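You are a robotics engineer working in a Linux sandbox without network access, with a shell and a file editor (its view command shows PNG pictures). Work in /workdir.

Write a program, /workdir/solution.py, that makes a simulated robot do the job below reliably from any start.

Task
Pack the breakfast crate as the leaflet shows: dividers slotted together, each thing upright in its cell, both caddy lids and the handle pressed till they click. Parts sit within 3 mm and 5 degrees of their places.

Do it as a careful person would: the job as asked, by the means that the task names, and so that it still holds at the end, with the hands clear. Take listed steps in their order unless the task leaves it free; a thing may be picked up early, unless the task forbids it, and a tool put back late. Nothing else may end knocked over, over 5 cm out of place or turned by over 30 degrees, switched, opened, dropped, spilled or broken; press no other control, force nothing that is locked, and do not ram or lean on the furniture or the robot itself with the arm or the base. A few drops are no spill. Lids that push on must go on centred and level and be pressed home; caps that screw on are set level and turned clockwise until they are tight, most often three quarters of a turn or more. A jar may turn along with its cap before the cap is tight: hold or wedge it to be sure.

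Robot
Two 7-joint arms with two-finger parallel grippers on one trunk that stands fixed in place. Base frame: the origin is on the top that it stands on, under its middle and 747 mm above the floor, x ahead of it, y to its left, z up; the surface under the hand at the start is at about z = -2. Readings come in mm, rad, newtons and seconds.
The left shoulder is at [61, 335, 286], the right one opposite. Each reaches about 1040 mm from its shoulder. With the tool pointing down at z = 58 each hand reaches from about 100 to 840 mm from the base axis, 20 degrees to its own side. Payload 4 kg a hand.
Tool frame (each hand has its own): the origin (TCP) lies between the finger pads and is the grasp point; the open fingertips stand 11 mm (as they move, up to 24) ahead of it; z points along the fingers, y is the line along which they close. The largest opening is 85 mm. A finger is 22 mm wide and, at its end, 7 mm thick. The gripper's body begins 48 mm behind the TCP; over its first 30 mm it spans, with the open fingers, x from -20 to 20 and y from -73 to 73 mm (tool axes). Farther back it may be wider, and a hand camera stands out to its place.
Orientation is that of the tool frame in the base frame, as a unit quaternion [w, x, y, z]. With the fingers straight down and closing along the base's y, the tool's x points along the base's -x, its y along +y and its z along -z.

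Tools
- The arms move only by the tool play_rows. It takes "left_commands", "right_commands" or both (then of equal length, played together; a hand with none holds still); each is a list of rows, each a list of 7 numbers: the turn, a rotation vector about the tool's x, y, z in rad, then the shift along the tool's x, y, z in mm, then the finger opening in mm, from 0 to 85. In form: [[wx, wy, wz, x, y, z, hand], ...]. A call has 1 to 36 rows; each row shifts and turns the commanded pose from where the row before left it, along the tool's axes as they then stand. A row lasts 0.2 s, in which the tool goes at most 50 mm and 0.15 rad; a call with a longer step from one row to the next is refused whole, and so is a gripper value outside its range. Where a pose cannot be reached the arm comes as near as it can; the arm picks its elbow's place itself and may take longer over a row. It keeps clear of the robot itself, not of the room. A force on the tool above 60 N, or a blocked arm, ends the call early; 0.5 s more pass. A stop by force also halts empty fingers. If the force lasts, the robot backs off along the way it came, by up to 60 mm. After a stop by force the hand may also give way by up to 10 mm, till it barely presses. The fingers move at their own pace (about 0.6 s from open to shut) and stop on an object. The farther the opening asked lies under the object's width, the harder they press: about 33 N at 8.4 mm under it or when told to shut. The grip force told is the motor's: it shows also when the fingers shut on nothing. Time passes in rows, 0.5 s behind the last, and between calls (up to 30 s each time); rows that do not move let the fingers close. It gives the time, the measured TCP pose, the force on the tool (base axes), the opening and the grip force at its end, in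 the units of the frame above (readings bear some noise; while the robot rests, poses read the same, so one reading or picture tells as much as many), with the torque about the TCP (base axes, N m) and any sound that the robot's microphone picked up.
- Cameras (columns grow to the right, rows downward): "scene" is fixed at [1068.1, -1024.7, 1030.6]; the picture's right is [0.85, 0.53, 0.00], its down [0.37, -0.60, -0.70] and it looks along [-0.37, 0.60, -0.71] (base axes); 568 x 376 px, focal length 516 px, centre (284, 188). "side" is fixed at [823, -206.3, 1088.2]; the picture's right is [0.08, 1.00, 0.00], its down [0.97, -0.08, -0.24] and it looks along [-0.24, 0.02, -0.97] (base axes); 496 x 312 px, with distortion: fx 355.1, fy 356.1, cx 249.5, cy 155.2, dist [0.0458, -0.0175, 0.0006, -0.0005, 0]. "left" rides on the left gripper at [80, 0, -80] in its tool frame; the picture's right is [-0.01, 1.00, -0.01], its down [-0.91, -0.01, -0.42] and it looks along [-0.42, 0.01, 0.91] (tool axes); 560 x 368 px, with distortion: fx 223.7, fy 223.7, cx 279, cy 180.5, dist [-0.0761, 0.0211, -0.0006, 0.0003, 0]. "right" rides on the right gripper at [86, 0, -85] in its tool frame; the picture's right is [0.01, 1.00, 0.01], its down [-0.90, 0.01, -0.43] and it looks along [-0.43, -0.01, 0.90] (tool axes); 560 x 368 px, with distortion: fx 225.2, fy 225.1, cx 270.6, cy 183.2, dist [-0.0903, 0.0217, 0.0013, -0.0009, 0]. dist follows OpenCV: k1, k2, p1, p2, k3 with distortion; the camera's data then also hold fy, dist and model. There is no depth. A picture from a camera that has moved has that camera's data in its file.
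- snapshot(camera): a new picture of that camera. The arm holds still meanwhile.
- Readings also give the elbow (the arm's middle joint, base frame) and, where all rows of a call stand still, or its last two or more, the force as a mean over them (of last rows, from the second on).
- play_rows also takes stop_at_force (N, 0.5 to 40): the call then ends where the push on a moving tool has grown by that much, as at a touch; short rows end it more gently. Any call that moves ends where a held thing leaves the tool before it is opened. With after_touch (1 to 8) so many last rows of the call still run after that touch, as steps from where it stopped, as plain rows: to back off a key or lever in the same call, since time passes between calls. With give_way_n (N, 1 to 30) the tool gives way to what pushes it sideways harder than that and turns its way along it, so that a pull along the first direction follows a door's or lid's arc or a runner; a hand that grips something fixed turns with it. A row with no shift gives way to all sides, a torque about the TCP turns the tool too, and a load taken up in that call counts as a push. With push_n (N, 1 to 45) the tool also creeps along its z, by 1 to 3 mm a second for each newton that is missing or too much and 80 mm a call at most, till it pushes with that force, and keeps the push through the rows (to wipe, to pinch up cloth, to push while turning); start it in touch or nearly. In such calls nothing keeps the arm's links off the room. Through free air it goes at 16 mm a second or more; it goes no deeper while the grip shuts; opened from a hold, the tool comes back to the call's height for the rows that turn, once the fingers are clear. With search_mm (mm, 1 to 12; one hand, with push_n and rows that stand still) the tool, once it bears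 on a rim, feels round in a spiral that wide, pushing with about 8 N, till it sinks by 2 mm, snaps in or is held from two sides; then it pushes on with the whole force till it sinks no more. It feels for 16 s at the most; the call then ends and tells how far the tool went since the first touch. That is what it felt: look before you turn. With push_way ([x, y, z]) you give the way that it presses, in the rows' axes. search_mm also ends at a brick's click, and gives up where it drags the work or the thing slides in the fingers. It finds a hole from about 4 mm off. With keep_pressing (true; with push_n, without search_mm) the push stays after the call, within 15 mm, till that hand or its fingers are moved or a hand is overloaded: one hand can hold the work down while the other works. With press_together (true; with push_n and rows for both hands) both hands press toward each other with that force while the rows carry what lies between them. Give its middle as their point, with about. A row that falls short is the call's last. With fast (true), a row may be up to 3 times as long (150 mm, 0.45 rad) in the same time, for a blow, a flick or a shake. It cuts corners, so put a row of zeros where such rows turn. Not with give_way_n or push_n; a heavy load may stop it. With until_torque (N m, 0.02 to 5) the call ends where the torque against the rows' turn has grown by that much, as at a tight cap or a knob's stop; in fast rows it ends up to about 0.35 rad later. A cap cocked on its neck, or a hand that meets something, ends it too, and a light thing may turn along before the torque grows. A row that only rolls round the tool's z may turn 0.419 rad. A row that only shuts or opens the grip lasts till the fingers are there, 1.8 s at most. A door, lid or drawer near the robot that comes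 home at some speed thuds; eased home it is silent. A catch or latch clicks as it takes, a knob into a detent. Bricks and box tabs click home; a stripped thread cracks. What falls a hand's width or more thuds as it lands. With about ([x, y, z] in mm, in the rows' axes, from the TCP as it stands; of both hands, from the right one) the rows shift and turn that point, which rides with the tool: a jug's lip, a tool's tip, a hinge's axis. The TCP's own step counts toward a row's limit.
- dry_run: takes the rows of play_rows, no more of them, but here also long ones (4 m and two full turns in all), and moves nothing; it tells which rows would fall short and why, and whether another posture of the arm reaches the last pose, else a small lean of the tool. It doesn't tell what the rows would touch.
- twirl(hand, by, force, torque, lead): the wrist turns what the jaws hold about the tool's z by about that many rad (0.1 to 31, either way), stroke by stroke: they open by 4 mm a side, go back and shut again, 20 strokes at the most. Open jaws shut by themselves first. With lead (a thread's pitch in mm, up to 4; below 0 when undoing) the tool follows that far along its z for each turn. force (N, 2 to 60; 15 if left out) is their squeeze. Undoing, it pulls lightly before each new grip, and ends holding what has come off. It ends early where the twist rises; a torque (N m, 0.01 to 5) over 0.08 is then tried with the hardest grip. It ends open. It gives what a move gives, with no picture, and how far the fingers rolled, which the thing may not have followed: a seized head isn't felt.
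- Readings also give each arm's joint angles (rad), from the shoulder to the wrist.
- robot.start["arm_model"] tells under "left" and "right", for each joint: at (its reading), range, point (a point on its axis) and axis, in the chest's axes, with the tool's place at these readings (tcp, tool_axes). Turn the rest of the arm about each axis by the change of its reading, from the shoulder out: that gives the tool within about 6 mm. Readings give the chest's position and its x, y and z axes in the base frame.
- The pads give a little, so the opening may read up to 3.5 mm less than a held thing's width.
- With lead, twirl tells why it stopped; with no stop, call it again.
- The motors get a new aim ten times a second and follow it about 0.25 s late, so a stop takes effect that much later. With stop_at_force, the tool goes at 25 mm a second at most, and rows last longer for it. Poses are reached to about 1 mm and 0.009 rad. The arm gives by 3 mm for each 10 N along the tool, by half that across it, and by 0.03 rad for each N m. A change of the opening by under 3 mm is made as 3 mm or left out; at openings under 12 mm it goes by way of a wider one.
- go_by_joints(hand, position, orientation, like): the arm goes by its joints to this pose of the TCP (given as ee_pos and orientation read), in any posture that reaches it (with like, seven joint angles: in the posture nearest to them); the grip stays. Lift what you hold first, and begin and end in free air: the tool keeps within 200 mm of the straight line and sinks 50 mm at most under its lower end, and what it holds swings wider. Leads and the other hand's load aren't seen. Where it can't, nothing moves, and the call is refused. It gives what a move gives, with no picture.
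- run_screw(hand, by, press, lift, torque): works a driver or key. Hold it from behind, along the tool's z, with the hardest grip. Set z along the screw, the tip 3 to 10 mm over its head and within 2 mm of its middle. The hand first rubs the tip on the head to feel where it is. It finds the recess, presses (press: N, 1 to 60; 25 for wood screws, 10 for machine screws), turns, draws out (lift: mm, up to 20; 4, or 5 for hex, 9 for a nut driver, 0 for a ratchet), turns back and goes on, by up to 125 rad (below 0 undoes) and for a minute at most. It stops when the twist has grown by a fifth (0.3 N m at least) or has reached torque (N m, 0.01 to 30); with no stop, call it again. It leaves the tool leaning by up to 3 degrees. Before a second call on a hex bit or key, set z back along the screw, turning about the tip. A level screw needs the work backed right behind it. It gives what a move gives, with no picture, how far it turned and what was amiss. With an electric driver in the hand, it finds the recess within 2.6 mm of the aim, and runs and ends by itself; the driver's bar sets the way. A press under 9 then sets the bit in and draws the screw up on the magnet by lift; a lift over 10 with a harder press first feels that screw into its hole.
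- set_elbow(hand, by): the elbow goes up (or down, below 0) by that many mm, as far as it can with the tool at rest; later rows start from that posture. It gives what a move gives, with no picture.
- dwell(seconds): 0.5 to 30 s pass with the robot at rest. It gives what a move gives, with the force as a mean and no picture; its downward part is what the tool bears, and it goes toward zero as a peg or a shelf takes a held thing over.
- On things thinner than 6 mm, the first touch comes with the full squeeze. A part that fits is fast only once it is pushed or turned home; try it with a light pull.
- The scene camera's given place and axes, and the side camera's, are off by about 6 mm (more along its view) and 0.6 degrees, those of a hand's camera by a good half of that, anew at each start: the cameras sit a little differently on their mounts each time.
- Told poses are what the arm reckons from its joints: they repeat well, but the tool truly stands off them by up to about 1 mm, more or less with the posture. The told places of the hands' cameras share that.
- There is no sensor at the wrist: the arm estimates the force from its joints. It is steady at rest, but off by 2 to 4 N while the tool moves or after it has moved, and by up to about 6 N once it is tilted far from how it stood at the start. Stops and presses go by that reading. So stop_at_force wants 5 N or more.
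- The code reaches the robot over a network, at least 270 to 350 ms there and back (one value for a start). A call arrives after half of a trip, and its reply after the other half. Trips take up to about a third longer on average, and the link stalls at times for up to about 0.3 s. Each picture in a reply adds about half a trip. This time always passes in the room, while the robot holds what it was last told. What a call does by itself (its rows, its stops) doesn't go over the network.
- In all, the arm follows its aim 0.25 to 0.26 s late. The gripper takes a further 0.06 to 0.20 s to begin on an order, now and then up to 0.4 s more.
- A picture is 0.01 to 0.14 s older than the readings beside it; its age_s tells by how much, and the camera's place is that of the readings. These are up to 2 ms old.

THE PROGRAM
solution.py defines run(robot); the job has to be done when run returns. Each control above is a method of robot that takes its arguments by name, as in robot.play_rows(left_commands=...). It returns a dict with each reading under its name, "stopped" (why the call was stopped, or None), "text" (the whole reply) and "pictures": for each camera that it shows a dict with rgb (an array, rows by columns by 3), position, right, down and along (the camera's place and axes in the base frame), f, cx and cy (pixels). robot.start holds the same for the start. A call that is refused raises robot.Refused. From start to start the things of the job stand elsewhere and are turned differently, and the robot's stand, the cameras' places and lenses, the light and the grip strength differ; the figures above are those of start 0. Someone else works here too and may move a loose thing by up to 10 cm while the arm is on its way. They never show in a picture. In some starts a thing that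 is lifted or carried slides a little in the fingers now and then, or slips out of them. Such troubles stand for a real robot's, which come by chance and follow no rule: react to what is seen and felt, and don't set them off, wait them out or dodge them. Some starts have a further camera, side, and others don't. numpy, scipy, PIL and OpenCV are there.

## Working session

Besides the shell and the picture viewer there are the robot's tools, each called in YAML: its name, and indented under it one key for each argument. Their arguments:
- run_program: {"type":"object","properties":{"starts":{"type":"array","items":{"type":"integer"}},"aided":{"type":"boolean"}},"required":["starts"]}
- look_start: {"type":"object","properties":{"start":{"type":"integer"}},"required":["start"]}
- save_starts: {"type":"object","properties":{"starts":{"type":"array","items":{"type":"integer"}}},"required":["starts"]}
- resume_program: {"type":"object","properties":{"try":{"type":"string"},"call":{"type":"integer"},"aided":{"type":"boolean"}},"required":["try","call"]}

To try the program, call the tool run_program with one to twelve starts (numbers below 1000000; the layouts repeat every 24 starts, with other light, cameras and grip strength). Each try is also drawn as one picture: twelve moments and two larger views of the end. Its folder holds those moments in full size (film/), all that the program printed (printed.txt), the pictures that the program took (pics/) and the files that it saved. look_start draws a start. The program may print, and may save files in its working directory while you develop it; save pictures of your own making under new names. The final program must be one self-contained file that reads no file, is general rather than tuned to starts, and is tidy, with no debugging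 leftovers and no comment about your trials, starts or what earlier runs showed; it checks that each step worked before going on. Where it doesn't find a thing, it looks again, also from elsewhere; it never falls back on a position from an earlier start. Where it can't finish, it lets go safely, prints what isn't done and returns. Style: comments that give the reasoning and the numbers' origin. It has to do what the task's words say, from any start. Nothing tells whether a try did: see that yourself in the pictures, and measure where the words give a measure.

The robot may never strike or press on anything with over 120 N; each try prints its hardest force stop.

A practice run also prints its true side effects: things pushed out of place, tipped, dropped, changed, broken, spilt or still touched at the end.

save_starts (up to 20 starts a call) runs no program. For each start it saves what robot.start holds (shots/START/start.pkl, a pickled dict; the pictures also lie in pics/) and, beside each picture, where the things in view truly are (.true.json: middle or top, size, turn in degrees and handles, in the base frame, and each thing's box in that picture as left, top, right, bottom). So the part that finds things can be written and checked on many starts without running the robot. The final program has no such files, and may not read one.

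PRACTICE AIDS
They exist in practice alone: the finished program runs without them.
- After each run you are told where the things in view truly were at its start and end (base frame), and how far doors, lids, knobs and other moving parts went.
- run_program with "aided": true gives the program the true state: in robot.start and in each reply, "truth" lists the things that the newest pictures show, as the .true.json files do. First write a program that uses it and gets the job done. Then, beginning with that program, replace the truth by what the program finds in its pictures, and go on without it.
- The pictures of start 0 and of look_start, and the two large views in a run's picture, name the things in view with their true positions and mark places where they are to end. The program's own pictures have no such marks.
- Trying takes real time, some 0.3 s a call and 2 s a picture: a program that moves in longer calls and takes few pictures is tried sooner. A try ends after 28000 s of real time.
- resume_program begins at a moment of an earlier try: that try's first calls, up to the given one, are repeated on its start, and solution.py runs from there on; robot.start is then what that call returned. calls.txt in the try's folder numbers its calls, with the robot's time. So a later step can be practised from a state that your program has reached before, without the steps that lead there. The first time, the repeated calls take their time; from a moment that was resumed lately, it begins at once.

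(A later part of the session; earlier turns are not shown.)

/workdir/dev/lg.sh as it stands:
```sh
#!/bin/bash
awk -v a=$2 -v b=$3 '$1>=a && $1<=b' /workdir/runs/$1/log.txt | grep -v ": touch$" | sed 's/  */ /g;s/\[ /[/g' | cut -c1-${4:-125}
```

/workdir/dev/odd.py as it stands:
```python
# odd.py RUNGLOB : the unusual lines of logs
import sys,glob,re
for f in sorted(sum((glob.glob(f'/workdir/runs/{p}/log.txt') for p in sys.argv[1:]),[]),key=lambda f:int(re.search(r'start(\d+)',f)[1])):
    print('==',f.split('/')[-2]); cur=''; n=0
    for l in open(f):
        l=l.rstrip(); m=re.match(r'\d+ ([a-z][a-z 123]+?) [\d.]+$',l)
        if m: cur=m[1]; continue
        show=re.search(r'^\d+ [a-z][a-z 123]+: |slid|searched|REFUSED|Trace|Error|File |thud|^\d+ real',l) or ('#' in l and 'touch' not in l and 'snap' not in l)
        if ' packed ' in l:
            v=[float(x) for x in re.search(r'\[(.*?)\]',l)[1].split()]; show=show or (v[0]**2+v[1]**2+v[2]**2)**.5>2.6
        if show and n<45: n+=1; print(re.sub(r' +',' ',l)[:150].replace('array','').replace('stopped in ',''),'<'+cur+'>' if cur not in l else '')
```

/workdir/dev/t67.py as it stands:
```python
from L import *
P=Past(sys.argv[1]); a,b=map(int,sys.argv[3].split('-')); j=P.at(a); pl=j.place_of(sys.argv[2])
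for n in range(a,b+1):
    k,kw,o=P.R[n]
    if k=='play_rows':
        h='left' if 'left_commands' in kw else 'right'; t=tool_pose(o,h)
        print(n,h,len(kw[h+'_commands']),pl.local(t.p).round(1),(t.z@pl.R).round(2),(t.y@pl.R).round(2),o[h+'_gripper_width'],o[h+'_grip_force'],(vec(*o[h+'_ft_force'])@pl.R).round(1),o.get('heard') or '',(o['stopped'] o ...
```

run_program:
  starts: [135,136,137,138,139,140,141,142,143,144]

```text
start 135: the program ran to its end; ended at 1105 s after 590 calls; force stops 0; side effects: none; picture: runs/025_start135/film.png
truly, at the start (base frame, mm): long divider middle [695.0, 288.0, 23.0], turned -34.0 degrees; long divider middle [715.0, 318.0, 23.0], turned -34.0 degrees; short divider middle [635.0, 200.0, 23.0], turned -34.0 degrees; short divider middle [655.0, 229.0, 23.0], turned -34.0 degrees; short divider middle [687.0, 266.0, 23.0], turned -32.0 degrees; milk bottle middle [92.0, -150.0, 13.0], turned -127.0 degrees; orange juice bottle middle [273.0, -226.0, 59.0], turned -19.0 degrees; berry juice bottle middle [253.0, 44.0, 40.0], turned -106.0 degrees; water bottle middle [351.0, -162.0, 59.0], turned -78.0 degrees; tea caddy middle [406.0, -317.0, 40.0], turned -93.0 degrees; muesli tube middle [282.0, -170.0, 47.0], turned 63.0 degrees; biscuit tube middle [292.0, -87.0, 47.0], turned 173.0 degrees; coffee caddy middle [433.0, -123.0, 40.0], turned -86.0 degrees; jam jar middle [312.0, -289.0, 34.0], turned 142.0 degrees; salt shaker middle [385.0, -213.0, 37.0], turned 177.0 degrees; pepper shaker middle [477.0, -231.0, 37.0], turned 107.0 degrees
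truly, at the end (base frame, mm): long divider middle [582.0, 72.0, 40.0], turned 146.0 degrees; long divider middle [616.0, 123.0, 44.0], turned 146.0 degrees; short divider middle [650.0, 64.0, 45.0], turned 56.0 degrees; short divider middle [611.0, 333.0, 23.0], turned 56.0 degrees; short divider middle [501.0, 12.0, 23.0], turned -34.0 degrees; milk bottle middle [92.0, -150.0, 13.0], turned -127.0 degrees; orange juice bottle middle [273.0, -226.0, 59.0], turned -19.0 degrees; berry juice bottle middle [253.0, 43.0, 40.0], turned -107.0 degrees; water bottle middle [351.0, -161.0, 59.0], turned -78.0 degrees; tea caddy middle [407.0, -317.0, 40.0], turned -93.0 degrees; muesli tube middle [282.0, -170.0, 47.0], turned 63.0 degrees; biscuit tube middle [292.0, -87.0, 47.0], turned 173.0 degrees; coffee caddy middle [433.0, -123.0, 40.0], turned -86.0 degrees; jam jar middle [312.0, -289.0, 34.0], turned 142.0 degrees; salt shaker middle [385.0, -213.0, 37.0], turned 177.0 degrees; pepper shaker middle [477.0, -230.0, 37.0], turned 107.0 degrees
undone ['short divider 1', 'short divider 2', 'short divider 3', 'milk']

start 136: the program ran to its end; ended at 1402 s after 860 calls; force stops 0; side effects: none; picture: runs/025_start136/film.png
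truly, at the start (base frame, mm): long divider middle [503.0, 335.0, 30.0], turned 1.0 degrees; long divider middle [495.0, 354.0, 30.0], turned 1.0 degrees; short divider middle [506.0, 230.0, 30.0], turned 1.0 degrees; short divider middle [505.0, 265.0, 30.0], turned 1.0 degrees; short divider middle [504.0, 300.0, 30.0], turned 1.0 degrees; milk bottle middle [282.0, -333.0, 20.0], turned -93.0 degrees; orange juice bottle middle [559.0, -459.0, 20.0], turned 0.0 degrees; berry juice bottle middle [390.0, -139.0, 65.0], turned 46.0 degrees; water bottle middle [435.0, -229.0, 65.0], turned 64.0 degrees; tea caddy middle [627.0, -360.0, 47.0], turned 119.0 degrees; muesli tube middle [284.0, -226.0, 20.0], turned -84.0 degrees; biscuit tube middle [508.0, -447.0, 21.0], turned 176.0 degrees; coffee caddy middle [468.0, -172.0, 47.0], turned 144.0 degrees; jam jar middle [575.0, -223.0, 40.0], turned 60.0 degrees; salt shaker middle [443.0, -334.0, 44.0], turned 156.0 degrees; pepper shaker middle [626.0, -104.0, 44.0], turned 176.0 degrees
truly, at the end (base frame, mm): long divider middle [449.0, 39.0, 36.0], turned -89.0 degrees; long divider middle [510.0, 40.0, 36.0], turned -89.0 degrees; short divider middle [481.0, -21.0, 36.0], turned 1.0 degrees; short divider middle [479.0, 101.0, 36.0], turned 1.0 degrees; short divider middle [480.0, 40.0, 36.0], turned 1.0 degrees; milk bottle middle [420.0, -52.0, 71.0], turned 166.0 degrees; orange juice bottle middle [420.0, 9.0, 71.0], turned -38.0 degrees; berry juice bottle middle [417.0, 70.0, 71.0], turned -25.0 degrees; water bottle middle [418.0, 131.0, 71.0], turned 19.0 degrees; tea caddy middle [482.0, -52.0, 53.0], turned 20.0 degrees; muesli tube middle [481.0, 10.0, 60.0], turned 135.0 degrees; biscuit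 tube middle [479.0, 71.0, 60.0], turned -165.0 degrees; coffee caddy middle [478.0, 131.0, 53.0], turned -95.0 degrees; jam jar middle [542.0, -51.0, 46.0], turned 20.0 degrees; salt shaker middle [540.0, 10.0, 50.0], turned 127.0 degrees; pepper shaker middle [540.0, 71.0, 50.0], turned 127.0 degrees
undone []

start 137: the program ran to its end; ended at 1114 s after 712 calls; force stops 0; side effects: none; picture: runs/025_start137/film.png
truly, at the start (base frame, mm): long divider middle [501.0, 370.0, 27.0], turned 11.0 degrees; long divider middle [487.0, 414.0, 27.0], turned 12.0 degrees; short divider middle [520.0, 270.0, 27.0], turned 11.0 degrees; short divider middle [513.0, 304.0, 27.0], turned 11.0 degrees; short divider middle [507.0, 337.0, 27.0], turned 11.0 degrees; milk bottle middle [544.0, -405.0, 18.0], turned 9.0 degrees; orange juice bottle middle [667.0, -332.0, 53.0], turned 51.0 degrees; berry juice bottle middle [414.0, -108.0, 53.0], turned 98.0 degrees; water bottle middle [536.0, -90.0, 61.0], turned -109.0 degrees; tea caddy middle [549.0, -227.0, 43.0], turned 80.0 degrees; muesli tube middle [479.0, -259.0, 50.0], turned 112.0 degrees; biscuit tube middle [645.0, -216.0, 50.0], turned -51.0 degrees; coffee caddy middle [708.0, -58.0, 43.0], turned -72.0 degrees; jam jar middle [721.0, -143.0, 37.0], turned -39.0 degrees; salt shaker middle [578.0, -177.0, 41.0], turned 20.0 degrees; pepper shaker middle [614.0, -77.0, 41.0], turned -24.0 degrees
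truly, at the end (base frame, mm): long divider middle [497.0, 81.0, 33.0], turned -79.0 degrees; long divider middle [555.0, 92.0, 33.0], turned -79.0 degrees; short divider middle [537.0, 30.0, 33.0], turned 11.0 degrees; short divider middle [515.0, 145.0, 33.0], turned 11.0 degrees; short divider middle [526.0, 87.0, 33.0], turned 11.0 degrees; milk bottle middle [484.0, -11.0, 67.0], turned 90.0 degrees; orange juice bottle middle [472.0, 47.0, 67.0], turned 21.0 degrees; berry juice bottle middle [462.0, 105.0, 67.0], turned 38.0 degrees; water bottle middle [451.0, 162.0, 67.0], turned -168.0 degrees; tea caddy middle [543.0, 0.0, 49.0], turned 39.0 degrees; muesli tube middle [530.0, 58.0, 56.0], turned 63.0 degrees; biscuit tube middle [521.0, 115.0, 56.0], turned -100.0 degrees; coffee caddy middle [509.0, 174.0, 49.0], turned -110.0 degrees; jam jar middle [600.0, 11.0, 43.0], turned -69.0 degrees; salt shaker middle [588.0, 68.0, 47.0], turned -9.0 degrees; pepper shaker middle [578.0, 126.0, 47.0], turned -43.0 degrees
undone []

start 138: the program ran to its end; ended at 1161 s after 715 calls; force stops 0; side effects: none; picture: runs/025_start138/film.png
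truly, at the start (base frame, mm): long divider middle [548.0, 288.0, 26.0], turned 1.0 degrees; long divider middle [547.0, 323.0, 26.0], turned 1.0 degrees; short divider middle [555.0, 161.0, 26.0], turned 6.0 degrees; short divider middle [549.0, 219.0, 26.0], turned 1.0 degrees; short divider middle [543.0, 269.0, 26.0], turned 0.0 degrees; milk bottle middle [314.0, -277.0, 16.0], turned -89.0 degrees; orange juice bottle middle [680.0, -395.0, 61.0], turned -57.0 degrees; berry juice bottle middle [440.0, -188.0, 61.0], turned 131.0 degrees; water bottle middle [512.0, -355.0, 61.0], turned 27.0 degrees; tea caddy middle [520.0, -222.0, 42.0], turned -85.0 degrees; muesli tube middle [322.0, -181.0, 16.0], turned -84.0 degrees; biscuit tube middle [679.0, -209.0, 50.0], turned -97.0 degrees; coffee caddy middle [451.0, -269.0, 42.0], turned 168.0 degrees; jam jar middle [569.0, -309.0, 36.0], turned -136.0 degrees; salt shaker middle [663.0, -127.0, 40.0], turned -84.0 degrees; pepper shaker middle [604.0, -399.0, 40.0], turned -108.0 degrees
truly, at the end (base frame, mm): long divider middle [557.0, -2.0, 32.0], turned 92.0 degrees; long divider middle [496.0, -4.0, 32.0], turned -88.0 degrees; short divider middle [525.0, 57.0, 32.0], turned 2.0 degrees; short divider middle [528.0, -63.0, 32.0], turned 2.0 degrees; short divider middle [527.0, -3.0, 32.0], turned 2.0 degrees; milk bottle middle [469.0, -95.0, 67.0], turned 77.0 degrees; orange juice bottle middle [466.0, -35.0, 67.0], turned -94.0 degrees; berry juice bottle middle [464.0, 25.0, 67.0], turned 84.0 degrees; water bottle middle [463.0, 84.0, 67.0], turned -11.0 degrees; tea caddy middle [529.0, -94.0, 48.0], turned -138.0 degrees; muesli tube middle [527.0, -33.0, 56.0], turned 156.0 degrees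; biscuit tube middle [525.0, 27.0, 56.0], turned -155.0 degrees; coffee caddy middle [524.0, 87.0, 48.0], turned 109.0 degrees; jam jar middle [589.0, -91.0, 42.0], turned -174.0 degrees; salt shaker middle [588.0, -30.0, 46.0], turned -132.0 degrees; pepper shaker middle [586.0, 28.0, 46.0], turned -147.0 degrees
undone []

start 139: the program ran to its end; ended at 1332 s after 784 calls; force stops 0; side effects: none; picture: runs/025_start139/film.png
truly, at the start (base frame, mm): long divider middle [564.0, 358.0, 23.0], turned -6.0 degrees; long divider middle [568.0, 392.0, 23.0], turned -6.0 degrees; short divider middle [554.0, 255.0, 23.0], turned -6.0 degrees; short divider middle [557.0, 274.0, 23.0], turned -5.0 degrees; short divider middle [561.0, 323.0, 23.0], turned -6.0 degrees; milk bottle middle [452.0, -361.0, 49.0], turned -93.0 degrees; orange juice bottle middle [485.0, -127.0, 58.0], turned -67.0 degrees; berry juice bottle middle [324.0, -32.0, 29.0], turned -101.0 degrees; water bottle middle [529.0, -237.0, 58.0], turned -97.0 degrees; tea caddy middle [581.0, -384.0, 13.0], turned -1.0 degrees; muesli tube middle [273.0, -186.0, 14.0], turned -95.0 degrees; biscuit tube middle [446.0, -180.0, 47.0], turned -77.0 degrees; coffee caddy middle [636.0, -31.0, 39.0], turned 124.0 degrees; jam jar middle [479.0, -279.0, 33.0], turned -14.0 degrees; salt shaker middle [649.0, -214.0, 37.0], turned -96.0 degrees; pepper shaker middle [593.0, -123.0, 37.0], turned -65.0 degrees
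truly, at the end (base frame, mm): long divider middle [477.0, 76.0, 29.0], turned -96.0 degrees; long divider middle [537.0, 70.0, 29.0], turned -96.0 degrees; short divider middle [513.0, 132.0, 29.0], turned -6.0 degrees; short divider middle [507.0, 73.0, 29.0], turned -6.0 degrees; short divider middle [500.0, 14.0, 29.0], turned -6.0 degrees; milk bottle middle [438.0, -9.0, 63.0], turned -139.0 degrees; orange juice bottle middle [445.0, 49.0, 63.0], turned -142.0 degrees; berry juice bottle middle [450.0, 108.0, 63.0], turned -64.0 degrees; water bottle middle [457.0, 168.0, 63.0], turned -154.0 degrees; tea caddy middle [497.0, -17.0, 45.0], turned 9.0 degrees; muesli tube middle [502.0, 43.0, 52.0], turned 11.0 degrees; biscuit tube middle [510.0, 102.0, 52.0], turned -144.0 degrees; coffee caddy middle [516.0, 161.0, 45.0], turned -155.0 degrees; jam jar middle [558.0, -23.0, 39.0], turned -72.0 degrees; salt shaker middle [563.0, 38.0, 43.0], turned -151.0 degrees; pepper shaker middle [570.0, 96.0, 43.0], turned 38.0 degrees
undone []

start 140: the program ran to its end; ended at 1134 s after 664 calls; force stops 0; side effects: none; picture: runs/025_start140/film.png
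truly, at the start (base frame, mm): long divider middle [516.0, 313.0, 30.0], turned 9.0 degrees; long divider middle [512.0, 370.0, 30.0], turned 10.0 degrees; short divider middle [525.0, 198.0, 30.0], turned 7.0 degrees; short divider middle [527.0, 252.0, 30.0], turned 9.0 degrees; short divider middle [522.0, 288.0, 31.0], turned 9.0 degrees; milk bottle middle [617.0, -178.0, 66.0], turned 160.0 degrees; orange juice bottle middle [647.0, -337.0, 66.0], turned 160.0 degrees; berry juice bottle middle [491.0, -161.0, 66.0], turned 60.0 degrees; water bottle middle [513.0, -334.0, 66.0], turned -12.0 degrees; tea caddy middle [728.0, -268.0, 47.0], turned -38.0 degrees; muesli tube middle [473.0, -248.0, 55.0], turned -86.0 degrees; biscuit tube middle [561.0, -151.0, 55.0], turned -104.0 degrees; coffee caddy middle [579.0, -340.0, 47.0], turned -83.0 degrees; jam jar middle [737.0, -185.0, 41.0], turned 50.0 degrees; salt shaker middle [473.0, -392.0, 45.0], turned -28.0 degrees; pepper shaker middle [760.0, -439.0, 19.0], turned -174.0 degrees
truly, at the end (base frame, mm): long divider middle [499.0, 18.0, 36.0], turned -81.0 degrees; long divider middle [560.0, 28.0, 36.0], turned -81.0 degrees; short divider middle [520.0, 84.0, 36.0], turned 9.0 degrees; short divider middle [529.0, 22.0, 36.0], turned 9.0 degrees; short divider middle [538.0, -39.0, 36.0], turned 8.0 degrees; milk bottle middle [482.0, -79.0, 72.0], turned 118.0 degrees; orange juice bottle middle [473.0, -17.0, 72.0], turned 128.0 degrees; berry juice bottle middle [463.0, 44.0, 72.0], turned 19.0 degrees; water bottle middle [452.0, 106.0, 72.0], turned -43.0 degrees; tea caddy middle [543.0, -69.0, 53.0], turned -37.0 degrees; muesli tube middle [534.0, -7.0, 61.0], turned -127.0 degrees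; biscuit tube middle [525.0, 53.0, 61.0], turned -156.0 degrees; coffee caddy middle [515.0, 115.0, 53.0], turned -125.0 degrees; jam jar middle [604.0, -59.0, 47.0], turned 177.0 degrees; salt shaker middle [594.0, 1.0, 51.0], turned -39.0 degrees; pepper shaker middle [585.0, 62.0, 51.0], turned 85.0 degrees
undone []

start 141: the program ran to its end; ended at 1195 s after 694 calls; force stops 0; side effects: none; picture: runs/025_start141/film.png
truly, at the start (base frame, mm): long divider middle [688.0, 280.0, 23.0], turned -33.0 degrees; long divider middle [706.0, 309.0, 23.0], turned -33.0 degrees; short divider middle [619.0, 181.0, 23.0], turned -27.0 degrees; short divider middle [650.0, 221.0, 23.0], turned -33.0 degrees; short divider middle [669.0, 250.0, 23.0], turned -33.0 degrees; milk bottle middle [149.0, -122.0, 13.0], turned 57.0 degrees; orange juice bottle middle [444.0, -238.0, 58.0], turned 22.0 degrees; berry juice bottle middle [346.0, -156.0, 58.0], turned -167.0 degrees; water bottle middle [173.0, -258.0, 49.0], turned 45.0 degrees; tea caddy middle [270.0, -103.0, 39.0], turned -80.0 degrees; muesli tube middle [424.0, -291.0, 47.0], turned 32.0 degrees; biscuit tube middle [457.0, -341.0, 47.0], turned -32.0 degrees; coffee caddy middle [254.0, -253.0, 39.0], turned -127.0 degrees; jam jar middle [334.0, -400.0, 13.0], turned -32.0 degrees; salt shaker middle [321.0, -55.0, 37.0], turned 50.0 degrees; pepper shaker middle [390.0, -98.0, 37.0], turned -117.0 degrees
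truly, at the end (base frame, mm): long divider middle [480.0, 70.0, 29.0], turned 57.0 degrees; long divider middle [530.0, 37.0, 29.0], turned -123.0 degrees; short divider middle [472.0, 2.0, 29.0], turned -33.0 degrees; short divider middle [538.0, 104.0, 29.0], turned -33.0 degrees; short divider middle [506.0, 53.0, 29.0], turned -33.0 degrees; milk bottle middle [405.0, 10.0, 63.0], turned 141.0 degrees; orange juice bottle middle [439.0, 61.0, 63.0], turned 109.0 degrees; berry juice bottle middle [471.0, 110.0, 63.0], turned -90.0 degrees; water bottle middle [504.0, 162.0, 63.0], turned 51.0 degrees; tea caddy middle [456.0, -22.0, 45.0], turned -23.0 degrees; muesli tube middle [489.0, 29.0, 52.0], turned 148.0 degrees; biscuit tube middle [521.0, 79.0, 52.0], turned 75.0 degrees; coffee caddy middle [553.0, 130.0, 45.0], turned -41.0 degrees; jam jar middle [507.0, -54.0, 39.0], turned 19.0 degrees; salt shaker middle [539.0, -5.0, 43.0], turned 114.0 degrees; pepper shaker middle [572.0, 46.0, 43.0], turned -39.0 degrees
undone []

start 142: the program ran to its end; ended at 1193 s after 758 calls; force stops 0; side effects: none; picture: runs/025_start142/film.png
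truly, at the start (base frame, mm): long divider middle [575.0, 322.0, 28.0], turned 2.0 degrees; long divider middle [574.0, 357.0, 28.0], turned 2.0 degrees; short divider middle [578.0, 215.0, 28.0], turned 2.0 degrees; short divider middle [577.0, 250.0, 28.0], turned 2.0 degrees; short divider middle [576.0, 286.0, 28.0], turned 2.0 degrees; milk bottle middle [471.0, -272.0, 64.0], turned 47.0 degrees; orange juice bottle middle [463.0, -163.0, 64.0], turned 2.0 degrees; berry juice bottle middle [633.0, -168.0, 64.0], turned -84.0 degrees; water bottle middle [558.0, -367.0, 64.0], turned -57.0 degrees; tea caddy middle [608.0, -301.0, 45.0], turned 173.0 degrees; muesli tube middle [354.0, -389.0, 18.0], turned 96.0 degrees; biscuit tube middle [628.0, -469.0, 18.0], turned 180.0 degrees; coffee caddy middle [537.0, -171.0, 45.0], turned 145.0 degrees; jam jar middle [739.0, -199.0, 39.0], turned -154.0 degrees; salt shaker middle [370.0, -233.0, 17.0], turned 88.0 degrees; pepper shaker middle [714.0, -106.0, 43.0], turned 21.0 degrees
truly, at the end (base frame, mm): long divider middle [521.0, 22.0, 34.0], turned -88.0 degrees; long divider middle [583.0, 24.0, 34.0], turned -88.0 degrees; short divider middle [553.0, 23.0, 34.0], turned 2.0 degrees; short divider middle [550.0, 85.0, 34.0], turned 2.0 degrees; short divider middle [554.0, -39.0, 34.0], turned 1.0 degrees; milk bottle middle [494.0, -72.0, 70.0], turned -1.0 degrees; orange juice bottle middle [492.0, -9.0, 70.0], turned -66.0 degrees; berry juice bottle middle [488.0, 52.0, 70.0], turned -132.0 degrees; water bottle middle [486.0, 114.0, 70.0], turned -96.0 degrees; tea caddy middle [555.0, -69.0, 51.0], turned 135.0 degrees; muesli tube middle [552.0, -9.0, 59.0], turned -157.0 degrees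; biscuit tube middle [551.0, 55.0, 59.0], turned 109.0 degrees; coffee caddy middle [550.0, 115.0, 51.0], turned 102.0 degrees; jam jar middle [617.0, -67.0, 45.0], turned -32.0 degrees; salt shaker middle [615.0, -6.0, 49.0], turned 77.0 degrees; pepper shaker middle [613.0, 56.0, 49.0], turned -18.0 degrees
undone []

start 143: the program ran to its end; ended at 1102 s after 682 calls; force stops 0; side effects: none; picture: runs/025_start143/film.png
truly, at the start (base frame, mm): long divider middle [416.0, 352.0, 22.0], turned 10.0 degrees; long divider middle [421.0, 401.0, 22.0], turned 9.0 degrees; short divider middle [438.0, 238.0, 22.0], turned 9.0 degrees; short divider middle [444.0, 287.0, 22.0], turned 10.0 degrees; short divider middle [430.0, 336.0, 22.0], turned 9.0 degrees; milk bottle middle [477.0, -214.0, 56.0], turned 144.0 degrees; orange juice bottle middle [608.0, -394.0, 12.0], turned -173.0 degrees; berry juice bottle middle [685.0, -269.0, 56.0], turned -118.0 degrees; water bottle middle [518.0, -356.0, 48.0], turned -79.0 degrees; tea caddy middle [558.0, -180.0, 38.0], turned -38.0 degrees; muesli tube middle [411.0, -193.0, 45.0], turned -146.0 degrees; biscuit tube middle [452.0, -314.0, 45.0], turned 29.0 degrees; coffee caddy middle [522.0, -262.0, 38.0], turned 108.0 degrees; jam jar middle [465.0, -129.0, 32.0], turned 114.0 degrees; salt shaker middle [381.0, -127.0, 36.0], turned 20.0 degrees; pepper shaker middle [666.0, -142.0, 36.0], turned -154.0 degrees
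truly, at the end (base frame, mm): long divider middle [482.0, 75.0, 28.0], turned -80.0 degrees; long divider middle [423.0, 64.0, 28.0], turned -80.0 degrees; short divider middle [442.0, 128.0, 28.0], turned 10.0 degrees; short divider middle [453.0, 69.0, 28.0], turned 10.0 degrees; short divider middle [462.0, 12.0, 28.0], turned 10.0 degrees; milk bottle middle [409.0, -29.0, 62.0], turned 105.0 degrees; orange juice bottle middle [399.0, 31.0, 62.0], turned -58.0 degrees; berry juice bottle middle [389.0, 88.0, 62.0], turned -148.0 degrees; water bottle middle [379.0, 146.0, 62.0], turned -109.0 degrees; tea caddy middle [468.0, -18.0, 44.0], turned -128.0 degrees; muesli tube middle [457.0, 41.0, 51.0], turned 164.0 degrees; biscuit tube middle [447.0, 98.0, 51.0], turned -1.0 degrees; coffee caddy middle [436.0, 157.0, 44.0], turned 57.0 degrees; jam jar middle [525.0, -7.0, 38.0], turned 53.0 degrees; salt shaker middle [515.0, 51.0, 42.0], turned -30.0 degrees; pepper shaker middle [505.0, 109.0, 42.0], turned 166.0 degrees
undone []

start 144: the program ran to its end; ended at 1131 s after 701 calls; force stops 0; side effects: none; picture: runs/025_start144/film.png
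truly, at the start (base frame, mm): long divider middle [570.0, 156.0, 29.0], turned -10.0 degrees; long divider middle [576.0, 190.0, 29.0], turned -10.0 degrees; short divider middle [552.0, 54.0, 29.0], turned -10.0 degrees; short divider middle [558.0, 88.0, 29.0], turned 171.0 degrees; short divider middle [564.0, 122.0, 29.0], turned -10.0 degrees; milk bottle middle [365.0, -495.0, 64.0], turned -131.0 degrees; orange juice bottle middle [419.0, -554.0, 55.0], turned 150.0 degrees; berry juice bottle middle [298.0, -108.0, 41.0], turned -101.0 degrees; water bottle middle [510.0, -300.0, 64.0], turned -157.0 degrees; tea caddy middle [390.0, -318.0, 45.0], turned 125.0 degrees; muesli tube middle [488.0, -391.0, 53.0], turned 110.0 degrees; biscuit tube middle [570.0, -409.0, 53.0], turned -65.0 degrees; coffee caddy middle [634.0, -321.0, 45.0], turned 170.0 degrees; jam jar middle [420.0, -392.0, 39.0], turned 179.0 degrees; salt shaker middle [280.0, -476.0, 34.0], turned 83.0 degrees; pepper shaker middle [404.0, -452.0, 43.0], turned -162.0 degrees
truly, at the end (base frame, mm): long divider middle [460.0, -121.0, 35.0], turned -100.0 degrees; long divider middle [520.0, -132.0, 35.0], turned -100.0 degrees; short divider middle [480.0, -186.0, 35.0], turned -10.0 degrees; short divider middle [501.0, -67.0, 35.0], turned 170.0 degrees; short divider middle [490.0, -126.0, 35.0], turned -10.0 degrees; milk bottle middle [416.0, -205.0, 69.0], turned -150.0 degrees; orange juice bottle middle [425.0, -146.0, 69.0], turned 130.0 degrees; berry juice bottle middle [436.0, -88.0, 69.0], turned 2.0 degrees; water bottle middle [447.0, -26.0, 69.0], turned 153.0 degrees; tea caddy middle [475.0, -215.0, 51.0], turned 76.0 degrees; muesli tube middle [485.0,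 -157.0, 58.0], turned 70.0 degrees; biscuit tube middle [495.0, -97.0, 58.0], turned -95.0 degrees; coffee caddy middle [505.0, -38.0, 51.0], turned 111.0 degrees; jam jar middle [533.0, -226.0, 45.0], turned 99.0 degrees; salt shaker middle [544.0, -167.0, 49.0], turned 63.0 degrees; pepper shaker middle [555.0, -107.0, 49.0], turned 166.0 degrees
undone []
```

```bash
cd /workdir/dev; python acc.py 025 <<'E'
136: 449 39 510 40 481 -21 479 101 480 40 420 -52 420 9 417 70 418 131 482 -52 481 10 479 71 478 131 542 -51 540 10 540 71
137: 497 81 555 92 537 30 515 145 526 87 484 -11 472 47 462 105 451 162 543 0 530 58 521 115 509 174 600 11 588 68 578 126
138: 557 -2 496 -4 525 57 528 -63 527 -3 469 -95 466 -35 464 25 463 84 529 -94 527 -33 525 27 524 87 589 -91 588 -30 586 28
139: 477 76 537 70 513 132 507 73 500 14 438 -9 445 49 450 108 457 168 497 -17 502 43 510 102 516 161 558 -23 563 38 570 96
140: 499 18 560 28 520 84 529 22 538 -39 482 -79 473 -17 463 44 452 106 543 -69 534 -7 525 53 515 115 604 -59 594 1 585 62
141: 480 70 530 37 472 2 538 104 506 53 405 10 439 61 471 110 504 162 456 -22 489 29 521 79 553 130 507 -54 539 -5 572 46
142: 521 22 583 24 553 23 550 85 554 -39 494 -72 492 -9 488 52 486 114 555 -69 552 -9 551 55 550 115 617 -67 615 -6 613 56
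143: 482 75 423 64 442 128 453 69 462 12 409 -29 399 31 389 88 379 146 468 -18 457 41 447 98 436 157 525 -7 515 51 505 109
144: 460 -121 520 -132 480 -186 501 -67 490 -126 416 -205 425 -146 436 -88 447 -26 475 -215 485 -157 495 -97 505 -38 533 -226 544 -167 555 -107
E
python odd.py '025_*' | cut -c1-140
```

```text
136 max 1.8 div 0.5 
137 max 2.0 div 0.6 orange juice true -2.0,0.0 (2.0) seen -1.2,-0.2
138 max 1.6 div 0.5 
139 max 1.7 div 0.6 
140 max 2.2 div 0.7 water true -1.7,1.3 (2.2) seen -1.1,0.7
141 max 1.5 div 0.8 
142 max 1.7 div 0.8 
143 max 1.4 div 0.8 
144 max 1.7 div 0.7 
rms 1.0
milk          mean true -0.3-0.3j rms 0.85 | true-seen mean -0.4-0.2j rms 0.61
orange juice  mean true -0.2+0.2j rms 1.08 | true-seen mean -0.3-0.0j rms 0.67
berry juice   mean true -0.7-0.3j rms 1.29 | true-seen mean -0.3-0.1j rms 0.60
water         mean true -0.5+0.3j rms 1.33 | true-seen mean -0.4+0.1j rms 0.73
tea lid       mean true 0.0-0.3j rms 0.78 | true-seen mean -0.4+0.2j rms 0.71
muesli        mean true -0.5+0.0j rms 1.19 | true-seen mean -0.3+0.1j rms 0.65
biscuits      mean true -0.2-0.0j rms 0.78 | true-seen mean -0.2-0.0j rms 0.65
coffee lid    mean true -0.4+0.0j rms 0.92 | true-seen mean -0.2-0.0j rms 0.61
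jam           mean true -0.1+0.1j rms 0.94 | true-seen mean -0.4+0.0j rms 0.67
salt          mean true -0.4-0.0j rms 0.96 | true-seen mean -0.5-0.0j rms 0.69
pepper        mean true 0.0-0.2j rms 0.64 | true-seen mean -0.1-0.0j rms 0.45
== 025_start135
124 load [-1.2 -0. 0. ] 5.7 [[0.81, 34.0], [0.81, 85.0]] slid 1.68 <long divider 2>
174 short divider 1: the crate isn't where it was 
194 short divider 1: the crate isn't where it was 
214 short divider 1: the crate isn't where it was 
252 short divider 2: the crate isn't where it was 
272 short divider 2: the crate isn't where it was 
292 short divider 2: the crate isn't where it was 
303 short divider 3: the tea lid isn't where it was 
315 searched tea lid [678. 19. -0.] -> False <short divider 1>
315 searched short divider 1 [651. 66. 32.] -> False 
373 short divider 1: it isn't in sight 
401 short divider 2: the crate isn't where it was 
421 short divider 2: the crate isn't where it was 
441 short divider 2: the crate isn't where it was 
475 short divider 3: the crate isn't where it was 
495 short divider 3: the crate isn't where it was 
515 short divider 3: the crate isn't where it was 
535 short divider 3: the crate isn't where it was 
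555 short divider 3: the crate isn't where it was 
590 real 1888.575213432312 1608.830421924591 <short divider 3>
== 025_start136
70 # heard: thud / row 4 (left hand): the held thing left the tool; the commanded pose is now the measured one <long divider 1>
70 long divider 1: it slipped out of the fingers 
87 searched long divider 1 [500. 324. 138.] -> (([504., 336., 8.]), 0) 
206 # row 5 (left hand): the held thing left the tool; the commanded pose is now the measured one <short divider 3>
206 short divider 3: it slipped out of the fingers 
221 searched short divider 3 [505. 265. 58.] -> (([506., 265., 8.]), 0) 
229 # row 5 (left hand): the held thing left the tool; the commanded pose is now the measured one <short divider 3>
229 short divider 3: it slipped out of the fingers 
242 searched short divider 3 [505. 264. 58.] -> (([506., 265., 8.]), 0) 
305 packed milk [-2.4 6.3 0. ] 0.0 [[0.89, 56.0], [0.74, 65.0]] 0.75 
317 orange juice: it is hard to get at, and waits 
860 real 1781.8379101753235 1663.3728098869324 <handle>
== 025_start137
609 honey: the fingers closed to 0 mm instead of 40 
624 searched honey [ 774. -290. -2.] -> (([ 701., -318., -2.]), 0) 
712 real 1377.2333912849426 1301.086646080017 <handle>
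== 025_start138
441 tea lid: it is hard to get at, and waits 
441 coffee lid: it is hard to get at, and waits 
715 real 1478.7060461044312 1398.4216241836548 <handle>
== 025_start139
236 berry juice: the berry juice isn't where it was 
250 searched berry juice [370. -44. -1.] -> (([377., -39., 11.]), 73) 
784 real 1675.9329552650452 1581.1644382476807 <handle>
== 025_start140
664 real 1444.0871126651764 1356.09273147583 <handle>
== 025_start141
403 tea lid: it is hard to get at, and waits 
519 salt: the fingers closed to 0 mm instead of 41 
532 searched salt [321. -55. 1.] -> (([ 302., -130., 1.]), 0) 
541 salt: it slipped out of the fingers 
543 # row 1 (right hand): the held thing left the tool; the commanded pose is now the measured one <salt>
543 salt: row 1 (right hand): the held thing left the tool; the commanded pose is now the measured one 
557 searched salt [ 302. -131. 52.] -> (([ 301., -128., 1.]), 0) <pepper>
661 load [-2.6 -0.1 -2.3] 0.4 [[0.59, 48.0], [0.91, 144.0]] slid 1.03 <handle>
694 real 1470.1038389205933 1362.4185342788696 <handle>
== 025_start142
384 # heard: thud / row 10 (right hand): the held thing left the tool; the commanded pose is now the measured one <biscuits>
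384 biscuits: it slipped out of the fingers 
401 searched biscuits [ 604. -386. 194.] -> (([ 654., -483., -4.]), 0) 
446 # row 5 (right hand): the held thing left the tool; the commanded pose is now the measured one <coffee>
446 coffee: it slipped out of the fingers 
461 searched coffee [ 537. -171. 50.] -> (([ 536., -171., 5.]), 0) 
758 real 1449.3991940021515 1347.2095685005188 <handle>
== 025_start143
649 load [-4.1 0. -0.4] 0.3 [[0.88, 36.0], [0.92, 109.0]] slid 1.06 <handle>
682 real 1370.5839335918427 1293.7399244308472 <handle>
== 025_start144
424 tea lid: it is hard to get at, and waits 
467 load [ 0.4 0. -0.9] -0.7 [[0.79, 30.0], [0.82, 16.0]] slid 1.02 <tea lid>
558 pepper: the fingers closed to 0 mm instead of 41 
573 searched pepper [ 404. -452. 7.] -> (([ 480., -493., 7.]), 0) 
701 real 1454.3574104309082 1354.7873208522797 <handle>
```

```bash
cd /workdir/dev; ./lg.sh 025_start135 0 200 170
```

```text
60 {'milk': ([-158.0, -409.0], 89), 'berry juice': ([-146.0, -159.0], 54)}
60 long divider 1 81.5
60 pick long divider 1 left -3.4 room 4.1 8 [0. 0. 46.] [696. 289. 46.] [0. -0. -1.]
63 look [2. -1.1 -0. ] [0.92 96. ] 0.76
67 grip 4.0 4.1 [0.2 -0.1 0.4] [-1.4 -2. 2.2]
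74 anchor left [0.9 0.3 0. ] [-0.5 0.3 0. ] [0.96 0.91]
74 load [-1.9 -0. 1.5] -0.5 [[0.92, 34.0], [0.86, 88.0]] 0.84
76 threaded [2. -0.3 28.8] [-0.2 -3.7 2.6]
77 down [2.7 -0.5 -1. ] [-0.7 0.8 8.1]
84 anchor left [0.5 1.7 0. ] [-1. 2.1 0. ] [0.96 0.92]
84 packed long divider 1 [0. -0.5 0. ] 0.0 [[0.88, 95.0], [0.57, 93.0]] 0.63
84 long divider 2 146.1
84 merit -99 {'handle': -2.5}
84 pick handle left -2.5 room 40.0 45 [-5. 0. 135.] [722. 385. 132.] [0.21 -0.12 -0.97]
87 look [0.7 -0.3 -0. ] [0.96 87. ] 0.86
91 grip 17.6 17.9 [-0.2 -0.1 0.7] [-1.6 -0.6 1.5]
92 set down handle [-67. 445. 125.]
95 down [0.7 -0.3 2.1] [-1.6 0.4 0.1]
98 aside 0.6
99 pick long divider 2 left -1.1 room 20.3 16 [0. 0. 46.] [715. 319. 45.] [0.02 -0.01 -1. ]
103 look [-0.6 0.6 -0. ] [0.88 101. ] 0.68
107 grip 4.0 4.1 [-0.3 0.3 -0.3] [0.4 -0.3 2.9]
114 anchor left [-0.2 -0.3 0. ] [-1.7 0.1 0. ] [0.96 0.87]
114 load [1. -0. 0.5] -2.0 [[0.91, 36.0], [0.66, 87.0]] 0.83
116 threaded [1.1 -0.1 29.2] [-2.7 -3. 3.7]
117 down [-0.1 -0.1 18.2] [-1.1 -4.2 3.1]
119 down [1.6 0.1 18.1] [-2.5 -4.4 2. ]
121 down [1.9 -0. 18.1] [-0.5 -3.4 0.9]
124 anchor left [0.1 2.9 0. ] [-1.4 2.9 0. ] [0.97 0.88]
124 load [-1.2 -0. 0. ] 5.7 [[0.81, 34.0], [0.81, 85.0]] slid 1.68
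126 threaded [2.3 -0. 27.3] [-0.5 -2.4 2.1]
127 down [2.5 0.4 -1.6] [-1. 0.2 5.9]
134 anchor left [0. 1.7 0. ] [-1.3 1.9 0. ] [0.97 0.9 ]
134 packed long divider 2 [-0. 0.6 0. ] 0.0 [[0.83, 95.0], [0.69, 94.0]] 0.69
134 short divider 1 235.1
134 pick short divider 2 left -0.2 room 13.2 16 [0. 0. 46.] [635. 200. 46.] [0. -0. -1.]
137 look [0.1 0.2 0. ] [0.92 86. ] 0.74
142 grip 4.0 4.1 [0.5 0. -0.3] [-0.1 0.3 2.5]
150 anchor left [-0.4 0.3 0. ] [-0.1 0.2 0. ] [0.97 0.87]
150 load [-0.5 0. 1.3] -1.9 [[0.88, 39.0], [0.67, 68.0]] 0.83
152 threaded [2.9 0.6 30.9] [-0.7 -2.4 3.7]
153 down [2.9 0.6 24.5] [-1.6 -1.6 2.1]
155 down [1.2 -0.2 13.5] [0.3 -2.5 2.8]
157 down [1.4 0.1 12.7] [-3.8 -1.3 1.6]
160 anchor left [6. -1.3 0. ] [7.4 -1. 0. ] [0.14 0.15]
174 short divider 1: the crate isn't where it was
174 short divider 1 312.3
180 anchor left [-1.9 -2.7 0. ] [-3. -2.5 0. ] [0.17 0.08]
194 short divider 1: the crate isn't where it was
194 short divider 1 351.1
200 anchor left [-2.6 -3.4 0. ] [1. -1.8 0. ] [0.12 0.1 ]
```

View /workdir/runs/025_start135/film.png

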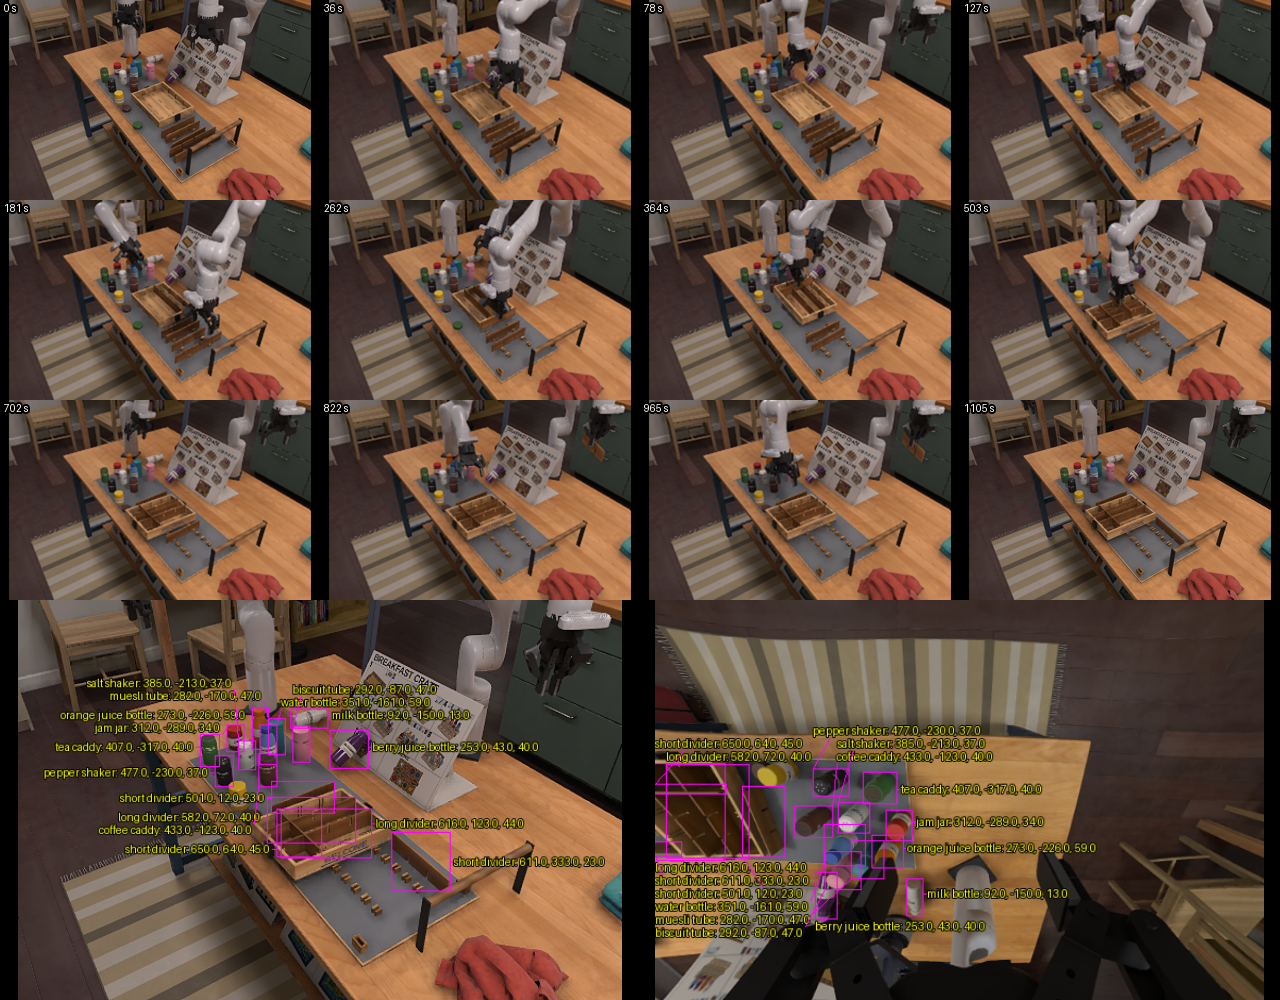

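```bash
cd /workdir/dev; cat see.py; OMP_NUM_THREADS=1 python t67.py 025_start135 "short divider 1" 150-160;  OMP_NUM_THREADS=1 python t67.py 025_start135 "long divider 2" 114-128; OMP_NUM_THREADS=1 python see.py 025_start135 "-" 1.4 2 149 150 159 160
```

```text
# usage: see.py run names scale cols n1 n2 ... (names: comma list, 'all' or '-'; 'z' suffix on scale crops round the first name)
from L import *
P=Past(sys.argv[1]); ims=[]; zoom=sys.argv[3].endswith('z'); sc=float(sys.argv[3].rstrip('z'))
N=[n for a in sys.argv[5:] for n in (P.shots(*map(int,a.split('-'))) if '-' in a else [int(a)])]
for n in N:
    m=n
    while m+1<len(P.R) and P.R[m+1][0]=='snapshot': m+=1
    j=P.at(m); v=P.view(n)
    B=[] if sys.argv[2]=='-' else j.known() if sys.argv[2]=='all' else [j.crate if k=='crate' else j.bodies[k] for k in sys.argv[2].split(',') if k in j.bodies or k=='crate']
    im=overlay(v,B,sc,1.3,lambda b:j.around(b))
    if zoom and B:
        c=np.clip(v.project(B[0].middle)[0]*sc,(300,220),v.size*sc-(300,220)).astype(int); im=im[c[1]-220:c[1]+220,c[0]-300:c[0]+300].copy()
    cv2.putText(im,f'{n} {v.name}',(5,20),0,.6,(0,255,255),2); ims.append(im)
mont(ims,int(sys.argv[4]),1,'/workdir/v/a.png')
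151 left 1 [-0.1 -0.4 99.2] [ 0.03  0.   -1.  ] [-0. -1. -0.] 4.0 40.2 [-0.5 -0.9  2.3]  
152 left 16 [ 3.7  0.7 78.2] [ 0.03 -0.01 -1.  ] [-0.   -1.    0.01] 4.0 39.5 [ 0.8 -2.4  3.7]  
153 left 12 [ 3.7  0.7 71.8] [ 0.03 -0.01 -1.  ] [-0.   -1.    0.01] 4.0 40.4 [-0.4 -2.2  2.1]  stopped in row 5 (le
154 left 13 [ 2.8 -0.4 70.4] [ 0.04 -0.01 -1.  ] [ 0.   -1.    0.01] 4.0 40.1 [ 3.3 -3.2  2.2]  
155 left 10 [ 1.3 -0.3 60.8] [ 0.04 -0.   -1.  ] [ 0. -1.  0.] 4.0 39.5 [ 1.7 -1.9  2.8]  stopped in row 6 (le
156 left 13 [ 2.4  0.  60.2] [ 0.03 -0.   -1.  ] [-0.01 -1.    0.  ] 4.0 40.0 [-3.1 -2.6  4.9]  
157 left 6 [ 2.1  0.1 60. ] [ 0.03 -0.   -1.  ] [-0.01 -1.    0.  ] 4.0 40.1 [-2.4 -3.2  1.6]  stopped in row 3 (le
158 left 6 [  4.3  -0.4 112.8] [ 0.03 -0.01 -1.  ] [-0.01 -1.    0.01] 4.0 39.8 [ 1.6 -1.6 -6.2]  
115 left 1 [-1.6 -0.4 86. ] [ 0.03 -0.   -1.  ] [-0. -1.  0.] 4.0 39.9 [-3.2 -1.5  0.9]  
116 left 13 [-0.7 -0.2 75.6] [ 0.03 -0.01 -1.  ] [-0.01 -1.    0.01] 4.0 39.9 [-4.   0.5  3.7]  
117 left 12 [-2.1 -0.3 64.6] [ 0.04 -0.01 -1.  ] [-0.01 -1.    0.01] 4.0 40.3 [-4.1 -1.5  3.1]  stopped in row 7 (le
118 left 13 [-0.7 -0.8 64.6] [ 0.03 -0.01 -1.  ] [-0.01 -1.    0.01] 4.0 40.0 [-4.5 -1.1  4.5]  
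119 left 8 [ 0.2 -0.3 64.6] [ 0.02 -0.   -1.  ] [-0.01 -1.    0.  ] 4.0 40.5 [-5.  -0.4  2. ]  stopped in row 4 (le
120 left 13 [ 0.2 -0.2 64.5] [ 0.03 -0.01 -1.  ] [-0.01 -1.    0.01] 4.0 40.4 [-3.7  0.8  4.3]  
121 left 8 [ 0.4 -0.2 64.5] [ 0.03 -0.01 -1.  ] [-0.01 -1.    0.01] 4.0 39.9 [-3.1 -1.5  0.9]  stopped in row 4 (le
122 left 4 [-1.2 -0.4 99. ] [ 0.03 -0.   -1.  ] [-0.01 -1.    0.  ] 4.0 41.1 [ 0.4 -2.   0.4]  
125 left 1 [ 2.8 -1.2 87.1] [-0.07 -0.   -1.  ] [-0.02 -1.    0.01] 4.0 40.2 [-0.8 -1.4  0.2]  
126 left 13 [ 5.7 -0.4 73.7] [-0.07 -0.01 -1.  ] [-0.01 -1.    0.01] 4.0 40.2 [-2.3 -0.9  2.1]  
127 left 11 [ 5.8 -0.  44.8] [-0.07 -0.01 -1.  ] [-0.01 -1.    0.01] 4.0 40.2 [-0.4  0.9  5.9]  
128 left 1 [ 5.7  0.2 44.7] [-0.07 -0.01 -1.  ] [-0.01 -1.    0.01] 16.0 0.1 [-3.3 -1.   1.3]  
```

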